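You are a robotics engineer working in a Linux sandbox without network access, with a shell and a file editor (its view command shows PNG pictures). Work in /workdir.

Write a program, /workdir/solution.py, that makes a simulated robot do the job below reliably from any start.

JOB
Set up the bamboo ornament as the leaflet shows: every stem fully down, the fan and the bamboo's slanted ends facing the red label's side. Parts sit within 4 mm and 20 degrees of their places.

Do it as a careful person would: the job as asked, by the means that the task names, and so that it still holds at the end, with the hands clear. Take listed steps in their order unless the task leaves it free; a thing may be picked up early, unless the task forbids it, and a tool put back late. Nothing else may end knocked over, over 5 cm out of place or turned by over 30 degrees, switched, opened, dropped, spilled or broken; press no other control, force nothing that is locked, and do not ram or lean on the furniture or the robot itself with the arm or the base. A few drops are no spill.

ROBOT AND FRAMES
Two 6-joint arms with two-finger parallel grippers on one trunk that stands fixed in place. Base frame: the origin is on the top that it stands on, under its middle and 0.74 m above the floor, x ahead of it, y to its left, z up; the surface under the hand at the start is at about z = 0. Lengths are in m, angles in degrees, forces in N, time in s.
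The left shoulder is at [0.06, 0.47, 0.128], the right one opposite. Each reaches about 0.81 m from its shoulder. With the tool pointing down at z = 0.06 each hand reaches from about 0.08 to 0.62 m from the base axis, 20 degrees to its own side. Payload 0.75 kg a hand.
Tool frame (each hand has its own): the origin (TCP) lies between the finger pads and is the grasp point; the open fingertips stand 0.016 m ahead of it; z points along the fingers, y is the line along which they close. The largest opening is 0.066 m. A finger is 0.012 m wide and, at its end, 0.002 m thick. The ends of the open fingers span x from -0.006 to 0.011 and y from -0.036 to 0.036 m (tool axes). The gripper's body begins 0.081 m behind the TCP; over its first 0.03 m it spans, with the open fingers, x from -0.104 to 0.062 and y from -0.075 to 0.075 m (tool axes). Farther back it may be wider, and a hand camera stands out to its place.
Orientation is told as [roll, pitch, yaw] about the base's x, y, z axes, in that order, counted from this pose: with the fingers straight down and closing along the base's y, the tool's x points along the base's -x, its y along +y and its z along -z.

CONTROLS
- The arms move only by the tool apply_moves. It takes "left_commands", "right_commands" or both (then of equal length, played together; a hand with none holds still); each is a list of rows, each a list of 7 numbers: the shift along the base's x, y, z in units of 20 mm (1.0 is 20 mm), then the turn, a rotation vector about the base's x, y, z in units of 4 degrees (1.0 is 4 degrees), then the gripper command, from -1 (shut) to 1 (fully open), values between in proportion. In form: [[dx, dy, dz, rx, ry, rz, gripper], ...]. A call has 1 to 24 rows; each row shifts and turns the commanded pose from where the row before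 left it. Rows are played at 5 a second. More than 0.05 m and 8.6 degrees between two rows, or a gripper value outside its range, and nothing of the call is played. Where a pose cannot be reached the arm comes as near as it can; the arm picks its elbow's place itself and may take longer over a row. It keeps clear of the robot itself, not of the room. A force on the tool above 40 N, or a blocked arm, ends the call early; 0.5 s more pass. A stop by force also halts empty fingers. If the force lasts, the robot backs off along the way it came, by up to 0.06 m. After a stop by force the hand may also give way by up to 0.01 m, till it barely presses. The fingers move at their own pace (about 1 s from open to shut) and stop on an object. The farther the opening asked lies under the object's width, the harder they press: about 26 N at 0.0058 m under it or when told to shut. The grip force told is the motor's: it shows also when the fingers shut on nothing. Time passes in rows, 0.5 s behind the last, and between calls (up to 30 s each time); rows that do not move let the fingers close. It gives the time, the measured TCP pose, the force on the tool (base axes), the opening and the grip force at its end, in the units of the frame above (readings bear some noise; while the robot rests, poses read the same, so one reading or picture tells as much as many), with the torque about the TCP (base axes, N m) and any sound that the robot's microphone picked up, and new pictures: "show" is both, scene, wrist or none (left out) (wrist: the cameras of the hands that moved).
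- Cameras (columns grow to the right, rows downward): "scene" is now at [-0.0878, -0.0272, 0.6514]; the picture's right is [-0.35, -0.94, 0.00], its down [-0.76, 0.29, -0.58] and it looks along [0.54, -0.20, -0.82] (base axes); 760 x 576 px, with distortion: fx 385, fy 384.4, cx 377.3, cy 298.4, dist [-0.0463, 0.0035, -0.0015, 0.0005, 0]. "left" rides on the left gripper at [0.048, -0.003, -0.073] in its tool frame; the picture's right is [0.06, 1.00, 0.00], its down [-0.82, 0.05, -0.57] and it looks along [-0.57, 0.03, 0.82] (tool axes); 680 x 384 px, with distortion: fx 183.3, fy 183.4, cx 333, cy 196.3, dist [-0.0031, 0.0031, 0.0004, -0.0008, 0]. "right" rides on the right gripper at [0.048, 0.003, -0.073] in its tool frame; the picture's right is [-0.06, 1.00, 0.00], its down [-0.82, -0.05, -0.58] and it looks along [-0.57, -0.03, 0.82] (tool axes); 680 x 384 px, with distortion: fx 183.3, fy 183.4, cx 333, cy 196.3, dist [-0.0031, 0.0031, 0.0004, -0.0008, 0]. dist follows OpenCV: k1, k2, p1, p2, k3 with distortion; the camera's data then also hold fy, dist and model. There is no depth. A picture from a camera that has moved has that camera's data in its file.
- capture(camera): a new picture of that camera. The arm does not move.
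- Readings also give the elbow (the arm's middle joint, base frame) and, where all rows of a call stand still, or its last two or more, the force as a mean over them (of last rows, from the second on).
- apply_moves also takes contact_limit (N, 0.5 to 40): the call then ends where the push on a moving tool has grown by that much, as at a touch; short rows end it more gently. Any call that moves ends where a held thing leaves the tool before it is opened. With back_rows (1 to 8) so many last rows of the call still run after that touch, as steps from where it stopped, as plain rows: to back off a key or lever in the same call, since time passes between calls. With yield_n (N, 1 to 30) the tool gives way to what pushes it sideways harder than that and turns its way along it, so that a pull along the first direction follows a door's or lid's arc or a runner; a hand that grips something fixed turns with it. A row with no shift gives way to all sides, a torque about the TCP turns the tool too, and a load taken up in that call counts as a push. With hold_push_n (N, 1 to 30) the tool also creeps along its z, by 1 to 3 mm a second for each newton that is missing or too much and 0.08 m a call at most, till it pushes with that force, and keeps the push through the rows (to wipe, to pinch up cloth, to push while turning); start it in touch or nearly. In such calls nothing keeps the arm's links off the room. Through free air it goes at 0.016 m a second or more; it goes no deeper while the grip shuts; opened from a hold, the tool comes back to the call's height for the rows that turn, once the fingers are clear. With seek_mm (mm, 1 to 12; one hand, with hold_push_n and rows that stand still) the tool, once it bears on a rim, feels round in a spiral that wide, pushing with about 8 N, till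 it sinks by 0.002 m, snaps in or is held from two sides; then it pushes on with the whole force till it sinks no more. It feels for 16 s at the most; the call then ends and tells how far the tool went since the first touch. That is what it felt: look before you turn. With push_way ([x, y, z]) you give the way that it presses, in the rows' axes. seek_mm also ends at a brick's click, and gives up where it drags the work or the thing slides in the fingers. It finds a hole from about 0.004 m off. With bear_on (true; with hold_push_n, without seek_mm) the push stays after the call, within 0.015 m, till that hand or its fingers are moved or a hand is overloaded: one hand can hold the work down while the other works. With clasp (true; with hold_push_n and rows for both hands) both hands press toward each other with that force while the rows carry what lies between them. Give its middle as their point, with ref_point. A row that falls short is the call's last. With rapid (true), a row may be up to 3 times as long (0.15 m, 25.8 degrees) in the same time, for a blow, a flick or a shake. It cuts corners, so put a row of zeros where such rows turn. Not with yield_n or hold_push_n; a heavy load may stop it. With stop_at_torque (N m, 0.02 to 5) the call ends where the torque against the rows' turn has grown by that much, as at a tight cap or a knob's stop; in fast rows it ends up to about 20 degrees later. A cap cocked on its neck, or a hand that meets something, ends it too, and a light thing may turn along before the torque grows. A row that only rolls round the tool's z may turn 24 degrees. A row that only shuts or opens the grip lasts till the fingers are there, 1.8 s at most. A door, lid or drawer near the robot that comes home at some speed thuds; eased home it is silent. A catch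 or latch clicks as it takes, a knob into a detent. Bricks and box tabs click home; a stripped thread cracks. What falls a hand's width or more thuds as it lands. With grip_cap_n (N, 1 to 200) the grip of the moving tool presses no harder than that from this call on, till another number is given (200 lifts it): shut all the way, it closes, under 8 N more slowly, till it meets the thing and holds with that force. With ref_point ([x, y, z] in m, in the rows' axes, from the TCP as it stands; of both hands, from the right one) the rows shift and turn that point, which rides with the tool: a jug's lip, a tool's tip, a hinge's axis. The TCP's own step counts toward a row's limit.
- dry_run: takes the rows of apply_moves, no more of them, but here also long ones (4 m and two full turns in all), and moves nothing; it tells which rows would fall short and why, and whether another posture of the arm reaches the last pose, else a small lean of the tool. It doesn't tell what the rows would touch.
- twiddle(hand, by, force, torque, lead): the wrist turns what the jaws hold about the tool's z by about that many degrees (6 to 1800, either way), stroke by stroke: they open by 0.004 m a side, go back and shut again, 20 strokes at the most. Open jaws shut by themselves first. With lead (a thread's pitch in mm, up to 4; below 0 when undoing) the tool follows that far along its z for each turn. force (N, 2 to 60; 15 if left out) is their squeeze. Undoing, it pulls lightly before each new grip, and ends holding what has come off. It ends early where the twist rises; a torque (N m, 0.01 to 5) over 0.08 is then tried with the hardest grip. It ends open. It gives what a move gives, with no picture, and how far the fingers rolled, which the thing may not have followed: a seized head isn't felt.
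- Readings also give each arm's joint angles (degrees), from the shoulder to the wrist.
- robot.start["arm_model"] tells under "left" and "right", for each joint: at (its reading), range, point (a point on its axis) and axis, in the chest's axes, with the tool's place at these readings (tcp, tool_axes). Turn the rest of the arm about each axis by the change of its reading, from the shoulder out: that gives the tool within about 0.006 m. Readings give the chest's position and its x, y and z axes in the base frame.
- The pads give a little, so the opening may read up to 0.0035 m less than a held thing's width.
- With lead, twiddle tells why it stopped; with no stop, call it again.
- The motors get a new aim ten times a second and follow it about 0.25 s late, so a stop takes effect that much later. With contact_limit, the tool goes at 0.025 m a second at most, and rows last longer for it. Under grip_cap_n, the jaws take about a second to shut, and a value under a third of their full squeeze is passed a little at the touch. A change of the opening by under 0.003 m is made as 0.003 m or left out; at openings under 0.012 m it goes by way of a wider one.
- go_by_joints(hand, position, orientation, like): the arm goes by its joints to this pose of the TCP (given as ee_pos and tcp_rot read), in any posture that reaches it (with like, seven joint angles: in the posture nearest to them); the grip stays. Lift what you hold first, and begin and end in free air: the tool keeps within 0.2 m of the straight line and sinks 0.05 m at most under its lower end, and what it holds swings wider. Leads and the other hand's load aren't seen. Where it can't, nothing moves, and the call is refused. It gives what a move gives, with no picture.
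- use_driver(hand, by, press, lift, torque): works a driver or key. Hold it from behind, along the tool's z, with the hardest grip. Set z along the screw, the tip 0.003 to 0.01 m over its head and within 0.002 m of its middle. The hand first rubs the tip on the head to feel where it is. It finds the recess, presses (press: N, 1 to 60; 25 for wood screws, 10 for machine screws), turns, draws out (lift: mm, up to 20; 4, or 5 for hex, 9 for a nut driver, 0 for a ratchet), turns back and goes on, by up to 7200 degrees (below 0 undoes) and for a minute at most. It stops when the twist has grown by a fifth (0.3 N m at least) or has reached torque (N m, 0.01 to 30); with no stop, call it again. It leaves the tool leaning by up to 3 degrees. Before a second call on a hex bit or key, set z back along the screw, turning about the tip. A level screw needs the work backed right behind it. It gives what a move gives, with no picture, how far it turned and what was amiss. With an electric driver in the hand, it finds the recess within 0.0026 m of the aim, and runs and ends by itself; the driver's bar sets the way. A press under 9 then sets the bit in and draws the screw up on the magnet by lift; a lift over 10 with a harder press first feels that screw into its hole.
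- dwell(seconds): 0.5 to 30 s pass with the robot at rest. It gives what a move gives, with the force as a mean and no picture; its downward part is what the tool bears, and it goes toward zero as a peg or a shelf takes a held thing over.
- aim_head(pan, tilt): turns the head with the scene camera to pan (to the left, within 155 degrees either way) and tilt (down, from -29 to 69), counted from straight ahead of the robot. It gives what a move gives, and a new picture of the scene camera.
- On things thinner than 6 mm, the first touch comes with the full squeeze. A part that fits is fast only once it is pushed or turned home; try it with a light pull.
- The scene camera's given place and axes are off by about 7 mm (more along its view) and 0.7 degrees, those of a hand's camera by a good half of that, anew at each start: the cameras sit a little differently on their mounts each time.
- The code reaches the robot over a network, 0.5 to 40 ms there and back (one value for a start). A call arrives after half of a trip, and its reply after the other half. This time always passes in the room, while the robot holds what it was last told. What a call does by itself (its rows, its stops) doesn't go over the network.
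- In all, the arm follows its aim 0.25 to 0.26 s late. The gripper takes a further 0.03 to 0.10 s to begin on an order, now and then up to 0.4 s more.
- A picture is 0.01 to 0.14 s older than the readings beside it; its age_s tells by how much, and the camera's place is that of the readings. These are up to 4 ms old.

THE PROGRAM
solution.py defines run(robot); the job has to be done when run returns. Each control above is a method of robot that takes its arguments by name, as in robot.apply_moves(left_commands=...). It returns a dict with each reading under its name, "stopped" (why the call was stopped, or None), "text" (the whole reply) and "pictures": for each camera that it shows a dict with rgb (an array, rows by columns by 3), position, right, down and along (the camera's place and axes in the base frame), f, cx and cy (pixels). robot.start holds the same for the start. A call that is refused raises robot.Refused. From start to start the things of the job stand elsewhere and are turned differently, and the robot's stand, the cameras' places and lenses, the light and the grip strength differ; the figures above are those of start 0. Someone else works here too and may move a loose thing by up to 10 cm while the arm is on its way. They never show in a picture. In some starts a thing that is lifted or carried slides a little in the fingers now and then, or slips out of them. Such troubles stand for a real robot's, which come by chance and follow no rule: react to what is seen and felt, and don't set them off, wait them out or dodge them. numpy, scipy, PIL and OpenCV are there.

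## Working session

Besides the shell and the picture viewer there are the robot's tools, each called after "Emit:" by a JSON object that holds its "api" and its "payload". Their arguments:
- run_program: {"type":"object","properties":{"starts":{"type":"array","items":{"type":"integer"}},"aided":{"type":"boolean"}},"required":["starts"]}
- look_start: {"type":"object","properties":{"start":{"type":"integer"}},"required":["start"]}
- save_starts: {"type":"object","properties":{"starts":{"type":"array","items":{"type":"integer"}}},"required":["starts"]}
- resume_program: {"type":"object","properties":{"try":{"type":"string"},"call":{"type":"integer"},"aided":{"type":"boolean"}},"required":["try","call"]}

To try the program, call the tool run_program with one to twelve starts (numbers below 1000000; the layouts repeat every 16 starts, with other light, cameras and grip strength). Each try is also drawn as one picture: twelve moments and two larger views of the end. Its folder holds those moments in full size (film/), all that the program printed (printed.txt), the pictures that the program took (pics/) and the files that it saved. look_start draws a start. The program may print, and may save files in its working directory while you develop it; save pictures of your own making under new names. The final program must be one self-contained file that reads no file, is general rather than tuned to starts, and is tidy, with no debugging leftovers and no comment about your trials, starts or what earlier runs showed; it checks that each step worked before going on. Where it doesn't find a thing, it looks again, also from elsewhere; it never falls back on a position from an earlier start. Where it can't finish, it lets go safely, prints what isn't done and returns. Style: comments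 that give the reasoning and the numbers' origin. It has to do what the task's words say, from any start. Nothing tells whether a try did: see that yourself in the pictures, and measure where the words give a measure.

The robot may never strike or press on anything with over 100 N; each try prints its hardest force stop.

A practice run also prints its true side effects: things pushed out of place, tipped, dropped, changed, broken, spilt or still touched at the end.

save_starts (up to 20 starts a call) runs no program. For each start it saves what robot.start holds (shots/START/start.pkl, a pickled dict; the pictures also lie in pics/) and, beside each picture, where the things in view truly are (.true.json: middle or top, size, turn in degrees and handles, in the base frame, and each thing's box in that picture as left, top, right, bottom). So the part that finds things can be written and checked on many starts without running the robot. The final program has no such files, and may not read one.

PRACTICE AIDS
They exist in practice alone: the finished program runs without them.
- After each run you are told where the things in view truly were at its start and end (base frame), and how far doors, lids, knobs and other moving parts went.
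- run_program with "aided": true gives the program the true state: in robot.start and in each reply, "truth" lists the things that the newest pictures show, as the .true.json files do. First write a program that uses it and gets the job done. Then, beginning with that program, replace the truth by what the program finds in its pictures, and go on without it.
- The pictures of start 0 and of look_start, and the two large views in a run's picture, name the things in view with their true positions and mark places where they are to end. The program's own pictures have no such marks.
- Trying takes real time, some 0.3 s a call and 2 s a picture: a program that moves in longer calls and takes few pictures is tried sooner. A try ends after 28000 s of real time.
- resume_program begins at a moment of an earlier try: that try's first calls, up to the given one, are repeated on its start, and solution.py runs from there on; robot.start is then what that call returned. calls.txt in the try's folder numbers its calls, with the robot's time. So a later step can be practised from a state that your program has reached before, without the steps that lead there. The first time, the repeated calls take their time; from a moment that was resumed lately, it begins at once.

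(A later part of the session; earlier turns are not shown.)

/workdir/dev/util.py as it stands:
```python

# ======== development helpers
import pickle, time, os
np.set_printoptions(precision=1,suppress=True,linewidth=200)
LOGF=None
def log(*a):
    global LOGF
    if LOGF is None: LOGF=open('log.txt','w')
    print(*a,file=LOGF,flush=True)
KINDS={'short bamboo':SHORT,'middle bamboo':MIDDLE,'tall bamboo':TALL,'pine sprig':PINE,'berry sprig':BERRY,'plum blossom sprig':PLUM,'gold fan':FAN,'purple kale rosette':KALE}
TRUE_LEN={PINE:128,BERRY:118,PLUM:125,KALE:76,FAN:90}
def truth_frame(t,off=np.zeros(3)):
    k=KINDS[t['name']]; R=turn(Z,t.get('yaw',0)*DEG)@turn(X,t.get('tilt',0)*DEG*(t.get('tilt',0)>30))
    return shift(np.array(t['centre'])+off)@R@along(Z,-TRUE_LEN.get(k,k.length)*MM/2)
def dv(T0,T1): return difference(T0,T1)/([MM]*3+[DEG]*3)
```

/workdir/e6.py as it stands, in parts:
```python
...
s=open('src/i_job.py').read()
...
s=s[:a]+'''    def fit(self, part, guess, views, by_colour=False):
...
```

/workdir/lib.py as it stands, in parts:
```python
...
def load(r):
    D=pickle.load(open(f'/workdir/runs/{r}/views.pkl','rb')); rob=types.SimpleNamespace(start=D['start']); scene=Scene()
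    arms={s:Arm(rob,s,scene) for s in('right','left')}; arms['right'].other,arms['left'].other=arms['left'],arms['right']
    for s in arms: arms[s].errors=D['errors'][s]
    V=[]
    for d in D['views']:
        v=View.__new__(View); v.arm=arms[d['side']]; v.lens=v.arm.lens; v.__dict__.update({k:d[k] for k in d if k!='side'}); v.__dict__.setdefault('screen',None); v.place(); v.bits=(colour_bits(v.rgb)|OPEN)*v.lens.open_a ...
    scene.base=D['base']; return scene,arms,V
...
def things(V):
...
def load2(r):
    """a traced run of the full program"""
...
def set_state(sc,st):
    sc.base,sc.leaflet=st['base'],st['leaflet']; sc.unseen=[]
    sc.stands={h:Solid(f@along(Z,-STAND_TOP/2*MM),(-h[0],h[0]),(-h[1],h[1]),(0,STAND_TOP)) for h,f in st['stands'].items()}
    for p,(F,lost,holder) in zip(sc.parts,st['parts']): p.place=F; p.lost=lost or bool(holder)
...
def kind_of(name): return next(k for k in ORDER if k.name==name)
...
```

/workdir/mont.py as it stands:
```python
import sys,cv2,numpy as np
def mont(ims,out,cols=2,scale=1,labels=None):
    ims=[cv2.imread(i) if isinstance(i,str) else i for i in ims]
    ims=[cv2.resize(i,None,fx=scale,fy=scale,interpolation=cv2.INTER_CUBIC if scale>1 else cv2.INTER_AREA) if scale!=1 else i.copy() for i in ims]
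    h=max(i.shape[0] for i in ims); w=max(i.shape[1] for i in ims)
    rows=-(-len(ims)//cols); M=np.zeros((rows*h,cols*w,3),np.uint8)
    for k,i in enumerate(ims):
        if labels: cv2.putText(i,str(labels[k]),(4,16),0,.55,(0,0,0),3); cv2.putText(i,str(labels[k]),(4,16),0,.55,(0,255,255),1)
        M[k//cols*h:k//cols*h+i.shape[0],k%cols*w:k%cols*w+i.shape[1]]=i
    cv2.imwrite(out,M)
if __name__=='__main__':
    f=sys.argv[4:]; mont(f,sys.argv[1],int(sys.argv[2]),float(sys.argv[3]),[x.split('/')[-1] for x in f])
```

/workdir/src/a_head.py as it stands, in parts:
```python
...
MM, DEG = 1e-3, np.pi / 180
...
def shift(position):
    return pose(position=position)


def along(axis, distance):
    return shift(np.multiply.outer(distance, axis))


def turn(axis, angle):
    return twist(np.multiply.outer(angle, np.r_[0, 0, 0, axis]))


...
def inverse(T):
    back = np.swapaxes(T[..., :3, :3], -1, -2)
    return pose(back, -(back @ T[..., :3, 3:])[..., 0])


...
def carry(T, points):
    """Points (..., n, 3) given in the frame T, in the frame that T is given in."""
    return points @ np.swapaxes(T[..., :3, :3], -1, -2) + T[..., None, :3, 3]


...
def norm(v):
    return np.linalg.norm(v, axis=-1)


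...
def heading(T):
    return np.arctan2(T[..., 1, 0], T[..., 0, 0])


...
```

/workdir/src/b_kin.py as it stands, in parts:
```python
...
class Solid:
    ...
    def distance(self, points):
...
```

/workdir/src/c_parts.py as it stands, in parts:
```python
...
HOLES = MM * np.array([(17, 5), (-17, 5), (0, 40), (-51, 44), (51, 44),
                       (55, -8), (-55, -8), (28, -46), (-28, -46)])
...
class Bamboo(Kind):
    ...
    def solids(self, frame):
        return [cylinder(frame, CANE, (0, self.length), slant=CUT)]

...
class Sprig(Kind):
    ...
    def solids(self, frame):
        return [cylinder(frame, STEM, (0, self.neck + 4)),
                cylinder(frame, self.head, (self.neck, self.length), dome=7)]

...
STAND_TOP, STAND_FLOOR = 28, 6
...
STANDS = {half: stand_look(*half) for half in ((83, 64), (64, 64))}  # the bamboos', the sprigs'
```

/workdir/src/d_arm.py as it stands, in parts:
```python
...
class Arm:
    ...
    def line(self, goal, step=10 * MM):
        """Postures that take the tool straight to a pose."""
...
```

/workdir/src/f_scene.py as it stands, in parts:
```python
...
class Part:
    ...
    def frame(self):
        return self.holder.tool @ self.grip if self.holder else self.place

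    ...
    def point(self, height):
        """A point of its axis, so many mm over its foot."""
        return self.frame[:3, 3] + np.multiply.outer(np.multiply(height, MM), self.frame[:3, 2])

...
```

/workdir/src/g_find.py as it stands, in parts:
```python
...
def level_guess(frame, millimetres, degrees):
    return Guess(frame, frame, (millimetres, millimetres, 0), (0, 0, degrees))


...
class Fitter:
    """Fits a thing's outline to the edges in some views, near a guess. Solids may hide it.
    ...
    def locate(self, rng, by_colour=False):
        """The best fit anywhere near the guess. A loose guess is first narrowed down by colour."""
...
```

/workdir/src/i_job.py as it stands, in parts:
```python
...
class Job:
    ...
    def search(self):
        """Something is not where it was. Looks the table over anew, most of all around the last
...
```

```bash
cd /workdir && cp -r src src_old7 && grep -h "] pick" runs/01[3578]_*/log.txt | grep -E "tilt [0-9]{1,2}/" | python -c "
import sys,re,collections
d=collections.defaultdict(list)
for l in sys.stdin:
    m=re.search(r\"'(?:right|left)', '([^']+)'.*TRUE \[([^\]]+)\] tilt (\d+)/(\d+)\",l)
    if m and int(m[3])<30: d[m[1]].append((int(m[3]),int(m[4]),round(max(abs(float(x)) for x in m[2].split()[:2]),1)))
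for k,v in d.items():
    print(k,len(v),'true tilts',collections.Counter(t for t,_,_ in v).most_common(),'\n   off>1:',[x for x in v if abs(x[0]-x[1])>1 or x[2]>2.2])
"; for r in runs/01[3578]_*; do grep -A9 "] inspect" $r/log.txt | grep -E "berry|plum" | grep -o -E "(berry|plum).*tilt [0-9]+/[0-9]+" | sed -E 's/\[.*tilt//' | tr '\n' ' '; done
```

```text
short bamboo 41 true tilts [(0, 41)] 
   off>1: [(0, 1, 2.9), (0, 0, 2.5), (0, 0, 2.7)]
middle bamboo 37 true tilts [(0, 36), (16, 1)] 
   off>1: [(0, 0, 2.6), (0, 1, 2.3), (0, 1, 2.3), (0, 0, 2.3), (0, 0, 4.4)]
tall bamboo 45 true tilts [(0, 45)] 
   off>1: [(0, 0, 2.5), (0, 0, 3.5), (0, 0, 2.7), (0, 0, 2.7), (0, 0, 3.0), (0, 0, 2.7), (0, 0, 3.9), (0, 0, 2.6), (0, 0, 2.4), (0, 0, 3.0)]
berry sprig 34 true tilts [(0, 29), (6, 4), (20, 1)] 
   off>1: [(0, 0, 2.4), (0, 0, 3.2), (0, 0, 3.9), (6, 27, 7.9), (0, 0, 2.3), (0, 0, 3.1)]
plum blossom sprig 31 true tilts [(0, 29), (14, 1), (15, 1)] 
   off>1: [(0, 0, 3.5), (0, 0, 2.6), (0, 0, 2.6), (0, 0, 2.3), (0, 0, 3.7), (0, 0, 3.0), (0, 0, 3.0), (0, 0, 3.8)]
gold fan 34 true tilts [(0, 34)] 
   off>1: [(0, 2, 1.8), (0, 0, 4.8), (0, 7, 3.4), (0, 0, 8.2), (0, 0, 3.1), (0, 0, 4.2), (0, 2, 1.7)]
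kale rosette 28 true tilts [(0, 26), (29, 1), (13, 1)] 
   off>1: [(0, 0, 2.3), (0, 0, 2.5)]
pine sprig 3 true tilts [(5, 3)] 
   off>1: []
berry  0/0 plum   0/1 berry  0/0 plum   0/0 berry  0/0 plum   0/0 berry  0/0 plum   0/0 berry  0/1 plum   0/0 berry  0/0 plum   0/0 berry  0/0 plum   0/0 berry  0/0 plum   0/1 berry  0/0 plum   0/0 berry  0/0 plum   0/1 berry  0/0 plum   0/0 berry  0/0 plum   0/0 berry  0/0 plum   0/0 berry  0/0 plum   0/0 berry  0/0 plum   0/0 berry  0/0 plum   0/0 berry  0/0 plum   0/0 berry  0/0 plum   0/0 berry  0/0 plum   0/0 berry  0/0 plum   0/1 berry  0/1 plum   0/0 plum   0/0 berry  0/0 plum   0/1 berry  0/0 plum   0/0 berry  6/5 plum   0/1 berry  0/0 plum   0/0 berry  0/0 plum   0/1 berry  0/0 plum   0/0 berry  0/0 plum   0/1 berry  0/0 plum   0/0 berry  0/0 plum   0/0 berry  0/0 plum   0/0 berry  0/0 plum   0/1 
```

```bash
cd /workdir && cat > t80.py <<'E'
from lib import *
D,sc,arms,V=load2('018_start65')
ims=[]
for n,f in enumerate(D['fits'][:170]):
    if f['name']=='gold fan': print(n,f['views'],'%.2f'%f['support'],(f['frame'][:3,3]/MM).round(1),f['frame'][:3,2].round(2),round(heading(f['frame'])/DEG),f['tag'], (f['spread'][3]/DEG).round())
E
python t80.py; cat t65.py
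```

```text
11 [7, 2, 12, 14, 1] 0.96 [302.8  10.9   6.5] [-0.1 -0.1  1. ] -53 take_stock 7.0
12 [7, 2, 12, 14, 1] 0.82 [297.9   4.8   5.5] [-0.  0.  1.] -54 take_stock 1.0
34 [7, 2, 12, 14, 1] 1.06 [302.9  10.8   6.4] [-0.1 -0.1  1. ] -53 take_stock 7.0
35 [7, 2, 12, 14, 1] 0.96 [298.6   5.2   4.7] [-0. -0.  1.] -55 take_stock 1.0
67 [49, 50, 51, 52, 53] 1.01 [298.6   8.    5.7] [-0.  -0.1  1. ] -55 search 2.0
100 [67, 68, 69, 70, 71] 0.79 [299.2   8.    5.1] [-0.  -0.1  1. ] -53 search 2.0
145 [96, 97, 98, 99, 100] 1.33 [299.5   7.5   7.2] [-0.1 -0.1  1. ] -55 search 2.0
167 [116] 0.80 [305.4  11.    6.8] [-0.1 -0.1  1. ] -54 pick 2.0
168 [117] 0.57 [300.7   4.3  49. ] [-0.1 -0.1  1. ] -56 pick 2.0
169 [117] 1.10 [305.5  -0.4  48.9] [-0.2 -0.   1. ] -61 pick 5.0
from lib import *
r=sys.argv[1]; D,sc,arms,V=load2(r); ims=[];lab=[]
for n in map(int,sys.argv[2:]):
    f,vs=fit_views(D,V,n); k=kind_of(f['name']); set_state(sc,max(vs,key=lambda v:v.n).state)
    me=min((p for p in sc.parts if p.kind is k),key=lambda p:norm(p.place[:3,3]-f['guess'][:3,3]) if p.place is not None else 9)
    for v in vs:
        ims.append(crop(v,k.look,[f['frame']],380,sc.things(me))); lab.append('fit%d v%d %s d%.2f'%(n,v.n,v.arm.side,norm(v.eye-f['frame'][:3,3])))
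mont(ims,'v/a.png',4,1,lab)
```

```bash
cd /workdir && python t65.py 018_start65 34 35 167
```

```text
(no output)
```

View /workdir/v/a.png

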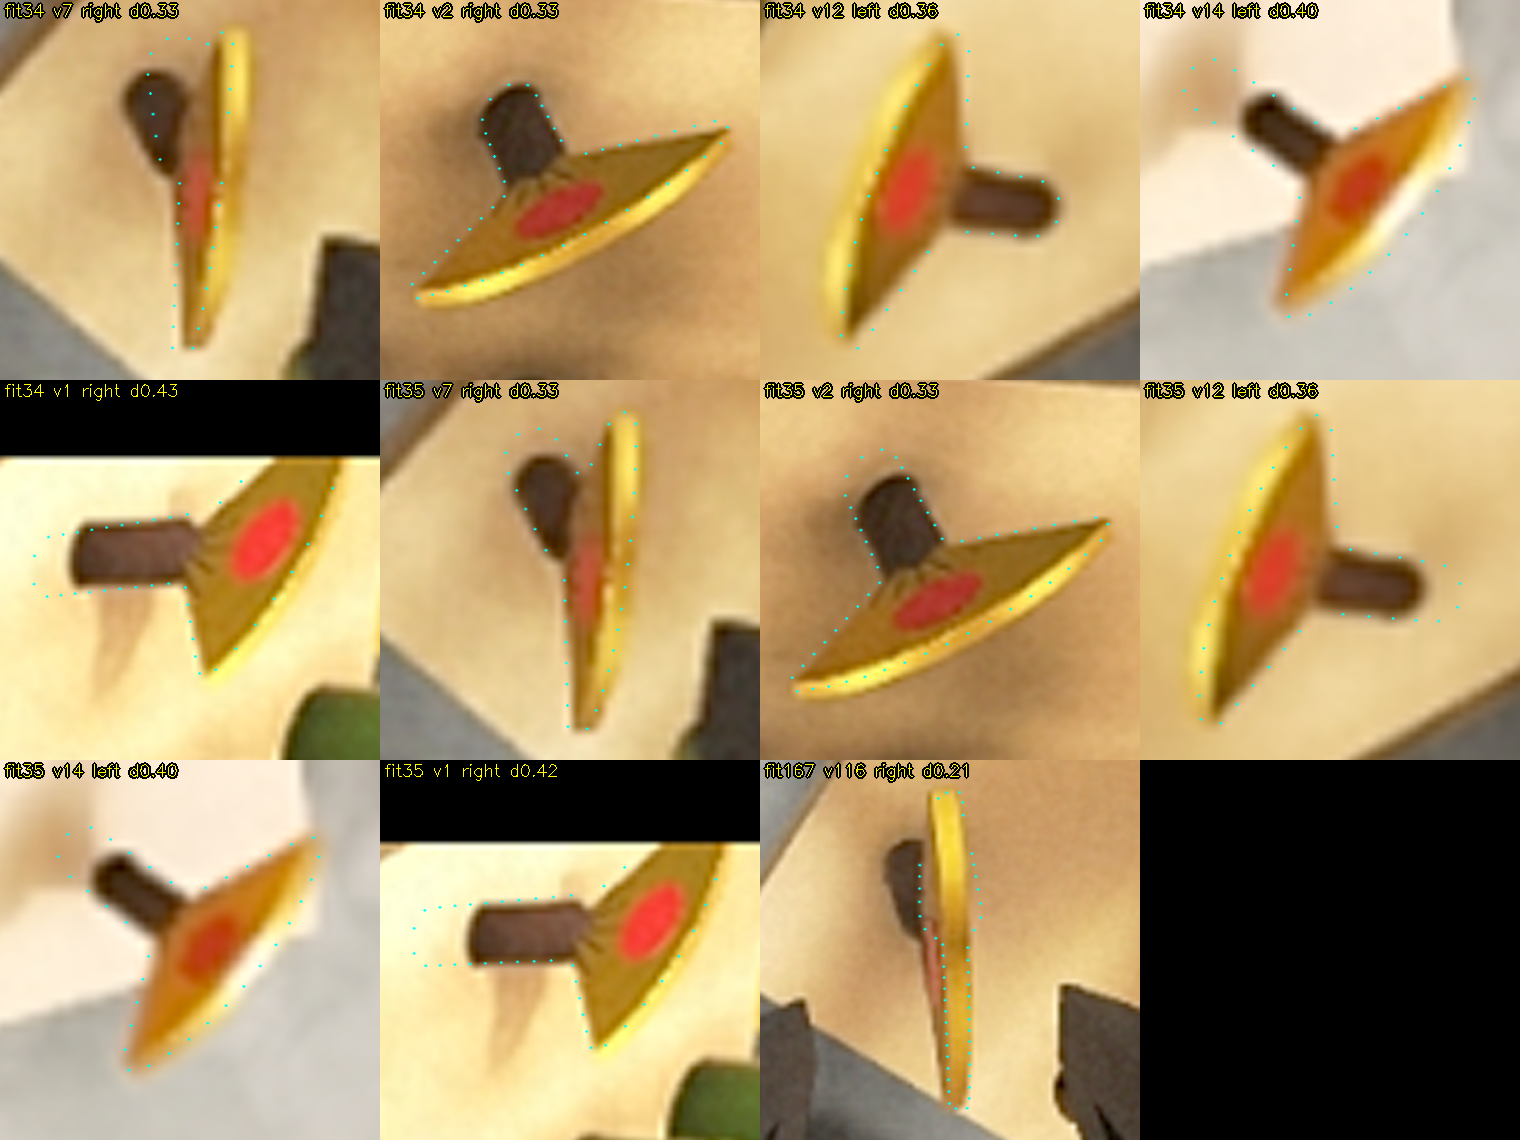

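```bash
cd /workdir && cat > t81.py <<'E'
from lib import *
import collections
rows=[]
for r in sorted(glob.glob('/workdir/runs/01[3578]_*')):
    D=pickle.load(open(r+'/views.pkl','rb')); F=D['fits']
    for a,b in zip(F,F[1:]):
        if a['name']==b['name']!='block' and round(a['spread'][3]/DEG)==7 and round(b['spread'][3]/DEG)==1 and a['support']>.6:
            k=kind_of(a['name']); c=carry(a['frame'],[[0,0,k.length/2*MM]])[0]
            tr=[t for i in a['views'] if i>=0 for t in D['views'][i]['truth'] or [] if t['name'].endswith(a['name']) and norm(t['centre']-c)<.02]
            if tr: rows.append((r[-11:],a['name'][:5],tr[-1].get('tilt',0),np.arccos(a['frame'][2,2])/DEG,a['support'],a['support']-b['support'],a['frame'][2,3]/MM))
print(len(rows))
print('true plumb, free fit wins:')
for x in rows:
    if x[2]<2 and x[5]>.04: print('  %s %s true %d est %.0f merit %.2f diff %.2f z %.0f'%x)
print('truly tilted:')
for x in rows:
    if x[2]>=2: print('  %s %s true %d est %.0f merit %.2f diff %.2f z %.0f'%x)
E
python t81.py
cat > t82.py <<'E'
from lib import *
out=[]
for r in sorted(glob.glob('/workdir/runs/01[78]_*')):
    D,sc,arms,V=load2(r); line=[]
    for n,d in enumerate(D['views']):
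        held=[i for i,(F,l,h) in enumerate(d['state']['parts']) if h]
        if d['tag']=='pick' and held and d['state']['parts'][held[0]][2]==d['side']:
            set_state(sc,d['state']); p=sc.parts[held[0]]
            for half,st in list(sc.stands.items()):
                if st.distance(p.point([0])*[1,1,0]+10*MM*Z)[0]<0 and p.upright:
                    g=level_guess(st.frame@along(Z,-STAND_TOP/2*MM),4,3)
                    del sc.stands[half]
                    f=Fitter(STANDS[half],g,[V[n]],sc.things()+p.kind.solids(p.frame)).locate(sc.rng)
                    line.append('%s %.2f/%d'%(p.kind.name[:2],f.merit,f.count))
    print(r[-11:],' | '.join(line))
E
python t82.py
```

```text
592
true plumb, free fit wins:
  015_start52 gold  true 0 est 6 merit 0.65 diff 0.07 z 3
  015_start56 gold  true 0 est 11 merit 0.70 diff 0.07 z 7
  015_start91 plum  true 0 est 7 merit 0.87 diff 0.05 z 7
  018_start64 gold  true 0 est 7 merit 0.82 diff 0.06 z 6
  018_start65 gold  true 0 est 8 merit 0.96 diff 0.14 z 7
  018_start65 gold  true 0 est 7 merit 1.06 diff 0.11 z 6
  018_start65 pine  true 0 est 5 merit 0.76 diff 0.07 z 36
  018_start65 pine  true 0 est 5 merit 0.76 diff 0.07 z 36
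  018_start70 gold  true 0 est 3 merit 0.92 diff 0.05 z 6
  018_start74 gold  true 0 est 4 merit 1.03 diff 0.06 z 6
  018_start74 middl true 0 est 1 merit 1.05 diff 0.05 z 35
  018_start74 gold  true 0 est 0 merit 1.15 diff 0.06 z 28
truly tilted:
  /013_start1 plum  true 15 est 15 merit 0.92 diff 0.25 z 15
  /013_start1 berry true 6 est 6 merit 1.22 diff 0.05 z 7
  /013_start1 plum  true 15 est 15 merit 1.10 diff 0.43 z 16
  /013_start1 berry true 6 est 6 merit 1.42 diff 0.06 z 7
  015_start52 pine  true 5 est 5 merit 0.77 diff 0.05 z 4
  015_start52 pine  true 5 est 6 merit 0.82 diff 0.01 z 4
  015_start52 pine  true 5 est 22 merit 0.61 diff 0.14 z 5
  015_start52 pine  true 5 est 5 merit 0.89 diff 0.08 z 4
  017_start52 pine  true 5 est 5 merit 0.88 diff 0.08 z 4
  017_start52 pine  true 5 est 5 merit 0.96 diff 0.09 z 3
  018_start64 berry true 20 est 20 merit 1.28 diff 0.83 z 23
  018_start64 berry true 20 est 20 merit 1.29 diff 0.84 z 23
  018_start64 berry true 20 est 20 merit 1.30 diff 0.85 z 23
  018_start65 plum  true 15 est 15 merit 0.93 diff 0.42 z 18
  018_start65 berry true 6 est 6 merit 1.19 diff 0.03 z 7
  018_start65 plum  true 15 est 15 merit 1.08 diff 0.51 z 17
  018_start65 berry true 6 est 6 merit 1.38 diff 0.04 z 7
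  018_start65 berry true 6 est 1 merit 0.78 diff -0.14 z 35
  018_start65 berry true 6 est 6 merit 1.23 diff 0.10 z 36
  018_start68 pine  true 5 est 5 merit 1.17 diff 0.11 z 4
  018_start68 pine  true 5 est 4 merit 1.28 diff 0.11 z 5
  018_start68 berry true 6 est 7 merit 1.23 diff 0.68 z 66
  018_start68 berry true 6 est 7 merit 1.26 diff 0.58 z 66
017_start50 sh 0.74/55 | mi 0.88/98 | ta 0.85/56 | be 0.89/110 | pl 0.88/98 | go 1.05/100
017_start52 sh 0.61/16 | mi 0.98/66 | ta 0.76/8 | pi 1.17/130 | be 0.88/86 | pl 1.12/113 | go 0.55/106
017_start57 sh 0.38/8 | mi 1.03/81 | ta 0.79/5 | be 1.23/88 | pl 1.07/92 | go 0.89/98
017_start58 sh 0.50/8 | mi 0.99/78 | ta 0.57/6 | be 1.20/106 | pl 0.91/118 | go 0.60/93
017_start61 sh 1.09/38 | mi 1.33/44 | ta 0.00/0 | be 1.34/107 | pl 1.33/120 | go 1.28/96
017_start62 sh 0.77/35 | mi 1.36/62 | ta 1.19/128 | be 1.28/99 | pl 1.48/96 | go 1.16/89
017_start67 sh 0.51/10 | mi 1.18/82 | ta 0.63/48 | be 0.89/131 | pl 1.09/107 | go 1.05/94
017_start71 sh 0.96/55 | mi 1.13/70 | ta 0.68/62 | be 1.11/102 | pl 1.08/119 | go 1.14/85
018_start64 sh 0.82/14 | mi 1.24/91 | ta 1.24/36 | be 0.93/138 | be 1.15/107 | pl 1.02/96 | go 1.30/107
018_start65 sh 0.83/47 | mi 1.28/80 | ta 0.34/4 | be 1.08/109 | pl 1.08/95 | go 0.17/99
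018_start66 sh 0.78/57 | mi 0.78/96 | ta 0.70/60 | be 0.92/114 | pl 0.69/104 | go 0.93/95
018_start68 sh 0.72/16 | mi 1.46/66 | ta 0.00/0 | pi 1.20/129 | be 1.24/86 | pl 1.22/116 | go 1.11/94
018_start69 sh 1.04/38 | sh 1.25/39 | mi 1.50/42 | ta 0.84/56 | be 1.01/135 | pl 1.01/91 | go 1.32/98
018_start70 sh 0.70/44 | mi 1.20/70 | ta 0.00/0 | be 1.16/96 | pl 0.99/110 | go 1.05/99
018_start72 sh 0.43/12 | mi 1.21/60 | ta 0.00/0 | go 0.71/98
018_start73 sh 0.00/0 | mi 1.15/79 | ta 0.00/0 | be 1.31/88 | pl 1.11/118 | go 1.05/87
018_start74 sh 0.47/8 | mi 1.20/78 | ta 0.79/14 | be 1.20/106 | pl 1.04/101 | go 1.03/94 | go 0.73/110
018_start76 sh 0.63/43 | mi 1.12/80 | ta 0.00/0 | be 1.39/89 | pl 1.20/117 | go 1.15/93
```

```bash
cd /workdir && ls runs/018_start65; cat > t83.py <<'E'
from lib import *
for r in sorted(glob.glob('/workdir/runs/01[3578]_*')):
    D=pickle.load(open(r+'/views.pkl','rb')); last={}
    for d in D['views'][-14:]:
        for t in d['truth'] or []:
            key=t['name']
            if key=='pine sprig': key+=str(np.round(np.array(t['centre'][:2])/.04))
            last[key]=t
    b=last.get('ornament base')
    if not b: continue
    B=shift(np.array(b['centre'])*[1,1,0])@turn(Z,b['yaw']*DEG); s=[]
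    for k,t in last.items():
        if any(w in k for w in('bamboo','sprig','fan','kale')) and 'stand' not in k:
            c=carry(inverse(B),np.array([t['centre']]))[0]; off=norm(HOLES-c[:2]).min()/MM
            if (off>2 or t.get('tilt',0)>1) and off<12: s.append('%s off %.1f tilt %s z %.0f'%(k[:6],off,t.get('tilt'),c[2]/MM))
    print(r[-11:],'; '.join(s))
E
python t83.py
```

```text
calls.txt
film
film.png
log.txt
pics
printed.txt
solution.py
views.pkl
/013_start1 
013_start15 
/013_start6 
/013_start7 
015_start48 
015_start50 
015_start51 
015_start52 
015_start53 
015_start56 
015_start57 
015_start58 
015_start60 
015_start61 
015_start62 
015_start91 
017_start50 
017_start52 
017_start57 
017_start58 
017_start61 
017_start62 
017_start67 
017_start71 
018_start64 
018_start65 berry  off 4.0 tilt 6 z 94
018_start66 
018_start68 
018_start69 
018_start70 
018_start72 
018_start73 
018_start74 
018_start76 
```

```bash
cd /workdir && cat > t84.py <<'E'
import pickle,glob,numpy as np
n=0
for r in sorted(glob.glob('/workdir/runs/01[3578]_*')):
    D=pickle.load(open(r+'/views.pkl','rb')); cur={}
    for i,m in enumerate(D['moves']):
        side,rows,_,force,w,t,stopped,tag,load=m
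        shut=rows is None or rows[-1][6]==-1
        if load and shut: cur.setdefault(side,[]).append((i,round(w*1e3,1),load))
        elif side in cur:
            c=cur.pop(side); W=[x[1] for x in c]; n+=1
            if max(W)-min(W)>1.2 and min(W)>0.3: print(r[-11:],c[0][0],c[0][2],[w for w,b in zip(W,[0]+W) if abs(w-b)>.5])
print(n)
E
python t84.py; grep -c "base False" runs/01[3578]_*/log.txt | grep -v ":0"
```

```text
368
runs/013_start1/log.txt:1
runs/017_start52/log.txt:1
runs/017_start57/log.txt:1
runs/017_start67/log.txt:2
runs/018_start64/log.txt:1
runs/018_start65/log.txt:38
runs/018_start69/log.txt:1
runs/018_start73/log.txt:1
```

```bash
cd /workdir && sed -i 's/ and min(W)>0.3:/ and len({round(w) for w in W})>2:/' t84.py && python t84.py; grep -B3 -A3 "base False" runs/013_start1/log.txt runs/017_start5[27]/log.txt runs/017_start67/log.txt runs/018_start{64,69,73}/log.txt | cut -c1-170 | grep -v "fit#.*TRUE" | head -70
```

```text
368
runs/013_start1/log.txt-     sight -> foot [64.6 -9.6 26.2] axis [-23.   -1.9]
runs/013_start1/log.txt-       settle [  1.9 -15.7  20.4   2.3 -23.6  -0.5] 2 [ 2.9  1.3  1.4  0.2  0.4 -0.1]
runs/013_start1/log.txt-      fit#70 block [58, 59] 0.25/148 [-6.1 -2.4  0.   0.   0.  -4.4] 
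runs/013_start1/log.txt:      base False [0. 0. 0.]
runs/013_start1/log.txt-     sight -> foot [ 5.5 -2.8 11.9] axis [-3.4  1.6]
runs/013_start1/log.txt-     lower (-0.0 -0.5 6.7|2.6) (-1.0 0.1 3.4|3.1) (0.6 1.4 -0.7|3.9) (3.0 2.4 -0.5|7.7) (5.6 2.7 -0.5|10.9) (2.4 1.7 -0.3|-3.4)
--
runs/017_start52/log.txt-     sight -> foot [  0.4   0.8 -17.1] axis [0.6 0.3]
runs/017_start52/log.txt:      base False [0. 0. 0.]
runs/017_start52/log.txt-     verify -> pine   z 0.5 yaw -130
runs/017_start52/log.txt-[453 c183 cpu73 r78814] fill ================ 4 pine sprig
--
runs/017_start57/log.txt-     pick -> width 10.4 force [-2.   1.4 -3.7]
runs/017_start57/log.txt-     seating -> cost 4.0
runs/017_start57/log.txt-[2300 c600 cpu450 r81030] insert ('right', 'turned 280')
runs/017_start57/log.txt:      base False [0. 0. 0.]
runs/017_start57/log.txt-     sight -> foot [-1.7  1.2  0.4] axis [-0.6 -0.4]
--
runs/017_start67/log.txt-     seating -> cost 0.4
runs/017_start67/log.txt-[380 c160 cpu57 r78685] insert ('right', 'turned 110')
runs/017_start67/log.txt-      fit#85 block [63] 0.09/29  [ 0.3 -0.8  0.   0.   0.  -0.8] 
runs/017_start67/log.txt:      base False [0. 0. 0.]
runs/017_start67/log.txt-     sight -> foot [-0.6  0.2  0.4] axis [0.  0.2]
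--
runs/017_start67/log.txt:      base False [0. 0. 0.]
--
runs/018_start64/log.txt-     pick -> width 25.9 force [-1.9 -7.2 -5.6]
runs/018_start64/log.txt-     seating -> cost 0.3
runs/018_start64/log.txt-[386 c139 cpu81 r83754] insert ('right', 'turned 0')
runs/018_start64/log.txt:      base False [0. 0. 0.]
runs/018_start64/log.txt-     sight -> foot [-0.6 -0.9  0.1] axis [0.4 0.2]
--
runs/018_start69/log.txt-     pick -> width 28.0 force [ -2.  -12.2   0. ]
runs/018_start69/log.txt-     seating -> cost 1.1
runs/018_start69/log.txt-[670 c257 cpu119 r84128] insert ('right', 'turned 290')
runs/018_start69/log.txt:      base False [0. 0. 0.]
--
runs/018_start73/log.txt-     pick -> width 28.2 force [-0.6  1.9 -5.8]
runs/018_start73/log.txt-     seating -> cost 0.5
runs/018_start73/log.txt-[562 c217 cpu98 r83984] insert ('right', 'turned 150')
runs/018_start73/log.txt:      base False [0. 0. 0.]
runs/018_start73/log.txt-     sight -> foot [-0.8  1.5 -0.8] axis [0.  0.1]
```

```bash
cd /workdir && grep -h -B6 "recover (" runs/017_*/log.txt runs/018_start{69,73}/log.txt | grep -E "recover|STOPPED|HEARD|DROP" | cut -c1-200; grep -n -A14 "STOPPED" runs/018_start{69,73}/log.txt runs/017_start57/log.txt | cut -c1-190 | head -90
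```

```text
[169 c44 cpu34 r78386] recover ('TROUBLE', Trouble('something holds the left hand up'), [0.066, 0.0258])
   STOPPED stopped in row 2 (left hand): the held thing left the tool; the commanded pose is now the measured one 286.4 call 114 0.0 [ 0.   1.1 -0.3]
[286 c114 cpu47 r78561] recover ('TROUBLE', Trouble('the left arm was stopped: stopped in row 2 (left hand): the held thing left the tool; the commanded pose is now the measured one'), [0.0566, 0.0])
[479 c183 cpu74 r78812] recover ('TROUBLE', Unseen('the tall bamboo is not seen in the fingers'), [0.0264, 0.066])
   STOPPED stopped in row 5 (right hand): the held thing left the tool; the commanded pose is now the measured one 145.6 call 37 0.0 [-2.  -6.6 -2.7]
[146 c37 cpu34 r83412] recover ('TROUBLE', Trouble('the right arm was stopped: stopped in row 5 (right hand): the held thing left the tool; the commanded pose is now the measured one'), [0.0, 0.066])
   STOPPED stopped in row 5 (right hand): the held thing left the tool; the commanded pose is now the measured one 263.8 call 85 0.0108 [ 5.  12.7  5.9]
[264 c85 cpu55 r83601] recover ('TROUBLE', Trouble('the right arm was stopped: stopped in row 5 (right hand): the held thing left the tool; the commanded pose is now the measured one'), [0.0108, 0.066
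   STOPPED stopped in row 7 (right hand): the held thing left the tool; the commanded pose is now the measured one 268.1 call 87 0.0 [1.6 1.8 0.9]
[268 c87 cpu55 r83609] recover ('TROUBLE', Trouble('the right arm was stopped: stopped in row 7 (right hand): the held thing left the tool; the commanded pose is now the measured one'), [0.0, 0.066])
[485 c191 cpu91 r83910] recover ('TROUBLE', Trouble('no way was found to take the pine sprig'), [0.042, 0.066])
   DROP pine sprig foot [ 255.2 -200.9  146.6] axis [-0.2  0.4  0.9] call 211
   HEARD thud 554.9 call 212
[557 c214 cpu101 r83986] recover ('TROUBLE', Trouble('the pine sprig has slipped out of the fingers'), [0.0, 0.066])
   DROP gold fan foot [216.4 -35.6  85.3] axis [-0. -0.  1.] call 386
[896 c389 cpu147 r84428] recover ('TROUBLE', Trouble('the gold fan has slipped out of the fingers'), [0.0, 0.066])
   STOPPED stopped in row 5 (right hand): the held thing left the tool; the commanded pose is now the measured one 150.9 call 37 0.0 [ 4.2 12.2  1.9]
[151 c37 cpu36 r83403] recover ('TROUBLE', Trouble('the right arm was stopped: stopped in row 5 (right hand): the held thing left the tool; the commanded pose is now the measured one'), [0.0, 0.066])
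[340 c123 cpu64 r83698] recover ('TROUBLE', Trouble('something holds the left hand up'), [0.0656, 0.0263])
[423 c159 cpu79 r83814] recover ('TROUBLE', Trouble('the tall bamboo is not where it was'), [0.0556, 0.0563])
   DROP pine sprig foot [ 220.8 -293.4   43.7] axis [-0.2 -1.  -0. ] call 252
   HEARD thud 636.4 call 253
[638 c255 cpu104 r84080] recover ('TROUBLE', Trouble('the pine sprig has slipped out of the fingers'), [0.0, 0.066])
   DROP plum blossom sprig foot [ 385.2 -228.4  174.5] axis [-0. -0.  1.] call 342
   HEARD thud, thud 835.5 call 343
[837 c345 cpu129 r84324] recover ('TROUBLE', Trouble('the plum blossom sprig has slipped out of the fingers'), [0.0, 0.066])
runs/018_start69/log.txt:35:   STOPPED stopped in row 5 (right hand): the held thing left the tool; the commanded pose is now the measured one 145.6 call 37 0.0 [-2.  -6.6 -2.7]
runs/018_start69/log.txt-36-[146 c37 cpu34 r83412] recover ('TROUBLE', Trouble('the right arm was stopped: stopped in row 5 (right hand): the held thing left the tool; the commanded pose is 
runs/018_start69/log.txt-37-[147 c38 cpu34 r83413] search 
runs/018_start69/log.txt-38-      fit#50 middl [17, 18, 19, 20, 21] 0.81/273  [ 0.3  0.5 -0.1  0.2  0.2 -3.1] TRUE [0.9 0.4 0.4] tilt 0/0 yaw 2.0/-1 col 0.61
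runs/018_start69/log.txt-39-      fit#51 tall  [17, 18, 19, 20, 21] 1.03/298  [ 0.3  0.9 -0.4 -0.   0.1  0.1] TRUE [ 2.8  0.7 -0.1] tilt 0/0 yaw -33.0/-33 col 0.70
runs/018_start69/log.txt-40-      fit#52 pine  [17, 18, 19, 20, 21] 0.90/126  [-3.5 -3.6  0.7 -1.1 -0.   0. ] TRUE [1.  3.8 4.7] tilt 90/89 yaw 23.0/23 col 0.48
runs/018_start69/log.txt-41-      fit#53 pine  [17, 18, 19, 20, 21] 0.67/99  [ 0.4  0.1  0.5 -0.1  0.4  0. ] TRUE [ 0.2 -0.4 11.6] tilt 90/89 yaw 104.0/105 col 0.01
runs/018_start69/log.txt-42-      fit#54 berry [17, 18, 19, 20, 21] 1.20/81  [-0.2  0.3  1.1  0.1 -0.   0. ] TRUE [-1.8  1.2 -0.5] tilt 0/0 yaw -89.0/92 col 0.27
runs/018_start69/log.txt-43-      fit#55 plum  [17, 18, 19, 20, 21] 1.12/112  [ 0.   0.2  1.2  0.1 -0.3  0. ] TRUE [-2.1  1.1 -0.1] tilt 0/0 yaw -89.0/117 col 0.46
runs/018_start69/log.txt-44-      fit#56 gold  [17, 18, 19, 20, 21] 1.04/148  [-0.1  0.6  0.2 -0.2 -0.   0.8] TRUE [ 1.3  0.9 -0.4] tilt 0/0 yaw -28.0/-27 col 0.42
runs/018_start69/log.txt-45-      fit#57 kale  [17, 18, 19, 20, 21] 1.43/93  [0.1 0.1 0.1 0.2 0.2 0. ] TRUE [ 3.3 -0.7 -0.8] tilt 0/0 yaw -60.0/-22 col 0.17
runs/018_start69/log.txt-46-      fit#58 block [17, 18, 19, 20, 21] 0.94/460  [-0.3  0.8  0.   0.   0.  -0. ] 
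runs/018_start69/log.txt-47-      fit#59 block [17, 18, 19, 20, 21] 0.74/288  [ 1.  -0.3  0.   0.   0.   0.1] 
runs/018_start69/log.txt-48-[193 c49 cpu40 r83475] take_stock 5
runs/018_start69/log.txt-49-    find short bamboo 5 0.95/256 [253.5  72.9   6.1] [ 0. -0.  1.]
--
runs/018_start69/log.txt:97:   STOPPED stopped in row 5 (right hand): the held thing left the tool; the commanded pose is now the measured one 263.8 call 85 0.0108 [ 5.  12.7  5.9]
runs/018_start69/log.txt-98-[264 c85 cpu55 r83601] recover ('TROUBLE', Trouble('the right arm was stopped: stopped in row 5 (right hand): the held thing left the tool; the commanded pose is 
runs/018_start69/log.txt-99-     seating -> cost 1.5
runs/018_start69/log.txt-100-[265 c86 cpu55 r83604] insert ('right', 'turned 0')
runs/018_start69/log.txt:101:   STOPPED stopped in row 7 (right hand): the held thing left the tool; the commanded pose is now the measured one 268.1 call 87 0.0 [1.6 1.8 0.9]
runs/018_start69/log.txt-102-[268 c87 cpu55 r83609] recover ('TROUBLE', Trouble('the right arm was stopped: stopped in row 7 (right hand): the held thing left the tool; the commanded pose is
runs/018_start69/log.txt-103-[270 c88 cpu55 r83612] search 
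runs/018_start69/log.txt-104-      fit#85 short [33, 34, 35, 36, 37] 0.73/225  [-0.2  0.3 -0.9 -0.6  0.1  2.6] TRUE [-1.   0.6  0.9] tilt 0/1 yaw -83.0/-80 col 0.26
runs/018_start69/log.txt-105-      fit#86 tall  [33, 34, 35, 36, 37] 0.16/290  [-2.1  0.7  1.  -0.5  0.6  2.5] TRUE [ 32.4 -14.5  -1.4] tilt 0/0 yaw -44.0/-30 col -0.66
runs/018_start69/log.txt-106-      fit#87 pine  [33, 34, 35, 36, 37] 1.20/156  [-0.2 -0.7 -0.6 -0.1  0.   0. ] TRUE [-1.1  1.5  0.6] tilt 90/90 yaw 23.0/23 col 0.62
runs/018_start69/log.txt-107-      fit#88 pine  [33, 34, 35, 36, 37] 0.68/232  [ 0.1 -0.1  1.7  0.1 -0.2  0. ] TRUE [ 1.  -0.3 11.4] tilt 90/88 yaw 104.0/105 col 0.31
runs/018_start69/log.txt-108-      fit#89 berry [33, 34, 35, 36, 37] 1.23/109  [ 0.2 -0.4 -0.4  0.1  0.1  0. ] TRUE [-2.8  0.8  1.1] tilt 0/0 yaw -89.0/92 col 0.37
runs/018_start69/log.txt-109-      fit#90 plum  [33, 34, 35, 36, 37] 1.06/106  [-0.  -0.5 -0.6  0.4 -0.1  0. ] TRUE [-3.1  0.8  1.7] tilt 0/0 yaw -89.0/117 col 0.34
runs/018_start69/log.txt-110-      fit#91 gold  [33, 34, 35, 36, 37] 0.90/125  [ 7.5 -0.4  0.1 -0.6 -1.4 -5.1] TRUE [ 1.2  0.9 -0.3] tilt 0/2 yaw -39.0/-33 col 0.27
runs/018_start69/log.txt-111-      fit#92 kale  [33, 34, 35, 36, 37] 1.16/106  [0.6 0.2 0.3 0.4 0.2 0. ] TRUE [ 2.4 -0.8 -1.1] tilt 0/1 yaw -60.0/-22 col 0.28
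runs/018_start69/log.txt-112-      fit#93 block [33, 34, 35, 36, 37] 0.15/579  [ 6.5  2.2  0.   0.   0.  -1.2] 
runs/018_start69/log.txt-113-      fit#94 block [33, 34, 35, 36, 37] 0.78/355  [ 0.6 -0.1  0.   0.   0.   0. ] 
runs/018_start69/log.txt-114-[308 c97 cpu62 r83665] take_stock 5
runs/018_start69/log.txt-115-    find tall bamboo 5 0.86/372 [261.2 110.5   6.8] [ 0. -0.  1.]
--
runs/018_start73/log.txt:31:   STOPPED stopped in row 5 (right hand): the held thing left the tool; the commanded pose is now the measured one 150.9 call 37 0.0 [ 4.2 12.2  1.9]
runs/018_start73/log.txt-32-[151 c37 cpu36 r83403] recover ('TROUBLE', Trouble('the right arm was stopped: stopped in row 5 (right hand): the held thing left the tool; the commanded pose is 
runs/018_start73/log.txt-33-[152 c38 cpu36 r83404] search 
runs/018_start73/log.txt-34-      fit#53 middl [16, 17, 18, 19, 20] 0.88/372  [2.6 2.  0.4 0.5 0.2 0.9] TRUE [ 1.5 -1.1  0.1] tilt 0/0 yaw -31.0/-31 col 0.62
runs/018_start73/log.txt-35-      fit#54 tall  [16, 17, 18, 19, 20] 1.00/170  [-0.5  1.7  0.5 -0.1  0.  -3.1] TRUE [ 2.7 -2.1  0. ] tilt 0/0 yaw -66.0/-68 col 0.46
runs/018_start73/log.txt-36-      fit#55 pine  [16, 17, 18, 19, 20] 0.94/81  [-0.3  0.3  0.8  0.4  0.3  0. ] TRUE [-0.3  1.   0.2] tilt 90/90 yaw -12.0/168 col 0.65
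runs/018_start73/log.txt-37-      fit#56 pine  [16, 17, 18, 19, 20] 1.18/91  [-1.4  0.7  0.5 -1.8  1.6  0. ] TRUE [-3.8 -1.2  0.7] tilt 90/93 yaw -58.0/129 col 0.57
runs/018_start73/log.txt-38-      fit#57 berry [16, 17, 18, 19, 20] 1.38/55  [ 0.   0.5 -0.1  0.1  0.   0. ] TRUE [-1.1 -0.7  0.5] tilt 0/0 yaw -88.0/-112 col 0.11
runs/018_start73/log.txt-39-      fit#58 plum  [16, 17, 18, 19, 20] 1.04/66  [-0.2 -0.7  0.  -0.4  0.6  0. ] TRUE [-2.3 -2.1  0.5] tilt 0/1 yaw -88.0/-177 col 0.28
runs/018_start73/log.txt-40-      fit#59 gold  [16, 17, 18, 19, 20] 1.03/179  [ 1.8  2.   0.3  0.2 -0.1  1.1] TRUE [ 2.  -0.8 -1.2] tilt 0/0 yaw -61.0/-60 col 0.52
runs/018_start73/log.txt-41-      fit#60 kale  [16, 17, 18, 19, 20] 1.40/131  [ 0.6 -0.8  0.4  0.2 -0.   0. ] TRUE [ 1.3  2.3 -0.9] tilt 0/0 yaw -65.0/30 col 0.47
runs/018_start73/log.txt-42-      fit#61 block [16, 17, 18, 19, 20] 0.67/585  [-0.4  2.   0.   0.   0.   0.8] 
runs/018_start73/log.txt-43-      fit#62 block [16, 17, 18, 19, 20] 0.88/179  [-0.1 -0.4  0.   0.   0.   0.1] 
runs/018_start73/log.txt-44-[190 c46 cpu42 r83457] take_stock 5
runs/018_start73/log.txt-45-    find short bamboo 5 0.98/225 [398.   38.6   6.1] [ 0. -0.  1.]
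--
runs/017_start57/log.txt:82:   STOPPED stopped in row 2 (left hand): the held thing left the tool; the commanded pose is now the measured one 286.4 call 114 0.0 [ 0.   1.1 -0.3]
runs/017_start57/log.txt-83-[286 c114 cpu47 r78561] recover ('TROUBLE', Trouble('the left arm was stopped: stopped in row 2 (left hand): the held thing left the tool; the commanded pose is n
runs/017_start57/log.txt-84-[288 c115 cpu47 r78563] search 
runs/017_start57/log.txt-85-      fit#61 block [40, 42, 43, 41] 0.38/641  [-1.4 -1.7  0.   0.   0.  -1.2] 
runs/017_start57/log.txt-86-      fit#62 short [39, 40, 41, 42, 43] 0.64/215  [-0.1  0.3 -0.6 -0.2  0.2  2.1] TRUE [-1.3  0.8  1.1] tilt 0/1 yaw -164.0/-161 col 0.16
runs/017_start57/log.txt-87-      fit#63 middl [39, 40, 41, 42, 43] 0.60/326  [ 0.2 -0.8 -0.2 -0.7 -0.4 -0.6] TRUE [ 0.9 -0.7  0.8] tilt 0/1 yaw -161.0/-159 col 0.51
runs/017_start57/log.txt-88-      fit#64 pine  [39, 40, 41, 42, 43] 1.07/76  [ 0.3 -0.4  1.5 -0.  -0.4  0. ] TRUE [-1.4  2.   1.4] tilt 90/90 yaw -12.0/-11 col 0.47
runs/017_start57/log.txt-89-      fit#65 pine  [39, 40, 41, 42, 43] 1.11/83  [ 0.1  0.3  0.1  0.  -0.6  0. ] TRUE [-4.   0.2  2. ] tilt 90/89 yaw -58.0/124 col 0.46
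runs/017_start57/log.txt-90-      fit#66 berry [39, 40, 41, 42, 43] 1.08/88  [ 0.3  0.4  0.1  0.2 -0.3  0. ] TRUE [-1.4  0.4  0.4] tilt 0/0 yaw -88.0/-113 col 0.38
runs/017_start57/log.txt-91-      fit#67 plum  [39, 40, 41, 42, 43] 0.94/65  [ 0.4  0.1  0.1  0.1 -0.2  0. ] TRUE [-2.7 -0.5  1.3] tilt 0/0 yaw -88.0/28 col 0.03
runs/017_start57/log.txt-92-      fit#68 gold  [39, 40, 41, 42, 43] 0.95/140  [ 3.1 -3.9 -0.4 -1.3 -0.4  2.1] TRUE [ 2.1 -0.3 -0.1] tilt 0/1 yaw -62.0/121 col 0.13
runs/017_start57/log.txt-93-      fit#69 kale  [39, 40, 41, 42, 43] 1.28/132  [-0.3 -0.6 -0.6 -0.2 -0.3  0. ] TRUE [ 1.2  2.4 -0.2] tilt 0/0 yaw -65.0/75 col 0.34
runs/017_start57/log.txt-94-      fit#70 block [39, 40, 41, 42, 43] 0.46/636  [-5.8  1.6  0.   0.   0.   0.4] 
runs/017_start57/log.txt-95-      fit#71 block [39, 40, 41, 42, 43] 0.55/239  [ 0.   3.5  0.   0.   0.  -0.2] 
runs/017_start57/log.txt-96-[336 c127 cpu53 r78616] take_stock 5
```

```bash
cd /workdir && sed -n '2,26p' runs/018_start69/log.txt | cut -c1-150 | grep -E "pine|take_stock"; grep -B8 "no way was found" runs/018_start72/log.txt | cut -c1-170 | tail -5;  grep -E "pine" runs/018_start72/log.txt | cut -c1-170 | head -12; cat src/b_kin.py | sed -n 60,137p
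```

```text
[96 c25 cpu11 r83284] take_stock 15
    find pine sprig 15 0.89/277 [ 136.5 -202.    15.1] [ 0.4 -0.9 -0. ]
    find pine sprig 15 0.90/258 [ 178.7 -127.     1. ] [-1.  -0.3  0.1]
     take_stock -> 
       pine sprig [ 136.5 -202.    15.1] [ 0.4 -0.9  0. ] 23 
       pine sprig [ 181.2 -126.5    2. ] [-1.  -0.2  0. ] 105 
      fit#113 pine  [75, 76] 0.74/168  [-0.  -0.   0.9  0.2 -0.3  0. ] TRUE [-0.9 -0.2 -0.9] tilt 0/0 yaw 172.0/-143 col 0.39
     verify -> pine   z 0.9 yaw 90
[468 c202 cpu75 r83877] fill ================ 4 pine sprig
     first_grasp -> cost inf
[468 c202 cpu75 r83877] recover ('TROUBLE', Trouble('no way was found to take the pine sprig'), [0.0541, 0.0659])
    find pine sprig 16 1.13/277 [ 390.1 -178.6   15.6] [-0.  1. -0.]
    find pine sprig 16 1.11/243 [ 245.1 -428.7   13.4] [-0.3  1.   0. ]
       pine sprig [ 390.7 -180.2   15.4] [-0.  1. -0.] -179 
       pine sprig [ 244.5 -428.8   14.2] [-0.3  1.  -0. ] -163 
[388 c161 cpu65 r83762] fill ================ 3 pine sprig
[388 c161 cpu66 r83763] pick ('right', 'pine sprig', 'h95 t80 d-7 az240', 'TRUE [0.2 1.1 0.1] tilt 90/90 yaw -178.0/-179')
      fit#93 pine  [63] 0.95/132  [ 0.5  0.5  0.1  0.6 -0.8  0. ] TRUE [ 0.3  1.  -1. ] tilt 90/91 yaw -178.0/-180 col 0.65
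      fit#94 pine  [64] 1.17/103  [ 1.1  0.4  3.1 -0.5 -1.1  0. ] TRUE [ 1.  -1.4  0.7] tilt 90/90 yaw -178.0/-178
      fit#95 pine  [65, 66] 1.11/224  [ 0.5  0.1 -0.3 -0.5 -0.2  0. ] TRUE [-1.   0.1 -0.3] tilt 1/1 yaw 177.0/-143
      fit#96 pine  [67, 68] 0.83/203  [-0.4 -0.8 -0.5 -0.3  0.9  0. ] TRUE [-1.2  0.3 -0.3] tilt 1/1 yaw 177.0/-142
      fit#97 pine  [67, 68] 0.84/204  [-0.3 -0.9 -0.7 -0.3  1.   0. ] TRUE [-1.3  0.3 -0.1] tilt 1/1 yaw 177.0/-142
      fit#98 pine  [67, 68] 0.84/204  [-0.3 -0.9 -0.6 -0.2  0.9  0. ] TRUE [-1.3  0.3 -0.3] tilt 1/1 yaw 177.0/-142
    finger = FINGER_BALLS + [0, opening / 2, 0, 0]
    return np.vstack([finger, finger * [1, -1, 1, 1], BODY_BALLS])


def arm_balls(q, shoulder, on_tool):
    """Centres (..., n, 3) and radii (n) of the whole arm, with the given balls on its tool."""
    tool, elbow, wrist = links(q, shoulder)
    fore = np.linspace(0, 0.86, 7)[:, None]
    upper = np.linspace(0.56, 0.88, 4)[:, None]
    centres = np.concatenate([carry(tool, on_tool[:, :3]),
                              elbow[..., None, :] * (1 - fore) + wrist[..., None, :] * fore,
                              shoulder * (1 - upper) + elbow[..., None, :] * upper], -2)
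    return centres, np.r_[on_tool[:, 3], [0.045] * 7, [0.055] * 4]


# ---------------------------------------------------------------- obstacles

class Solid:
    """A box with rounded upright edges; fully rounded, a cylinder. Sizes in mm, in its frame.
    Its top may be cut off at a slant, down by `slant` mm toward -y, or be domed."""

    def __init__(self, frame, x, y, z, rounding=0.0, slant=0.0, dome=0.0):
        spans = MM * np.array([x, y, z], float)
        self.half = (spans[:, 1] - spans[:, 0]) / 2
        self.frame = frame @ shift(spans.mean(1))
        self.rounding, self.slant, self.dome = rounding * MM, slant * MM, dome * MM
        self.extent = np.abs(self.frame[:3, :3]) @ self.half

    def distance(self, points):
        local = (points - self.frame[:3, 3]) @ self.frame[:3, :3]
        beyond = np.abs(local) - self.half
        side = corner_distance(beyond[:, 0], beyond[:, 1], self.rounding)
        distance = corner_distance(side, beyond[:, 2], self.dome)
        if self.slant:
            normal = unit(np.array([0, -self.slant, 2 * self.half[1]]))
            distance = np.maximum(distance, (local - self.half) @ normal)
        return distance


def corner_distance(a, b, radius):
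    a, b = a + radius, b + radius
    return np.hypot(np.maximum(a, 0), np.maximum(b, 0)) + np.minimum(np.maximum(a, b), 0) - radius


def cylinder(frame, radius, z, **top):
    return Solid(frame, (-radius, radius), (-radius, radius), z, radius, **top)


AMPLE = 0.03  # gaps are not worked out beyond this


def gaps(centres, radii, solids, balls=None):
    """The gap between each ball and the nearest solid, or the nearest of some other balls."""
    points = centres.reshape(-1, 3)
    size = np.broadcast_to(radii, centres.shape[:-1]).ravel()
    gap = np.full(len(points), AMPLE)
    columns = np.ascontiguousarray(points.T)

    def within(middle, extent):
        near = np.flatnonzero(np.abs(columns[2] - middle[2]) < size + (extent[2] + AMPLE))
        for i in (1, 0):
            near = near[np.abs(columns[i, near] - middle[i]) < size[near] + (extent[i] + AMPLE)]
        return near

    for solid in solids:
        near = within(solid.frame[:3, 3], solid.extent)
        if len(near):
            gap[near] = np.minimum(gap[near], solid.distance(points[near]) - size[near])
    if balls is not None:
        others, other_radii = balls
        low, high = (others - other_radii[:, None]).min(0), (others + other_radii[:, None]).max(0)
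        near = within((low + high) / 2, (high - low) / 2)
        for some in np.array_split(near, len(near) // 4000 + 1):
            apart = cdist(points[some], others) - other_radii
            gap[some] = np.minimum(gap[some], apart.min(1) - size[some])
    return gap.reshape(centres.shape[:-1])
```

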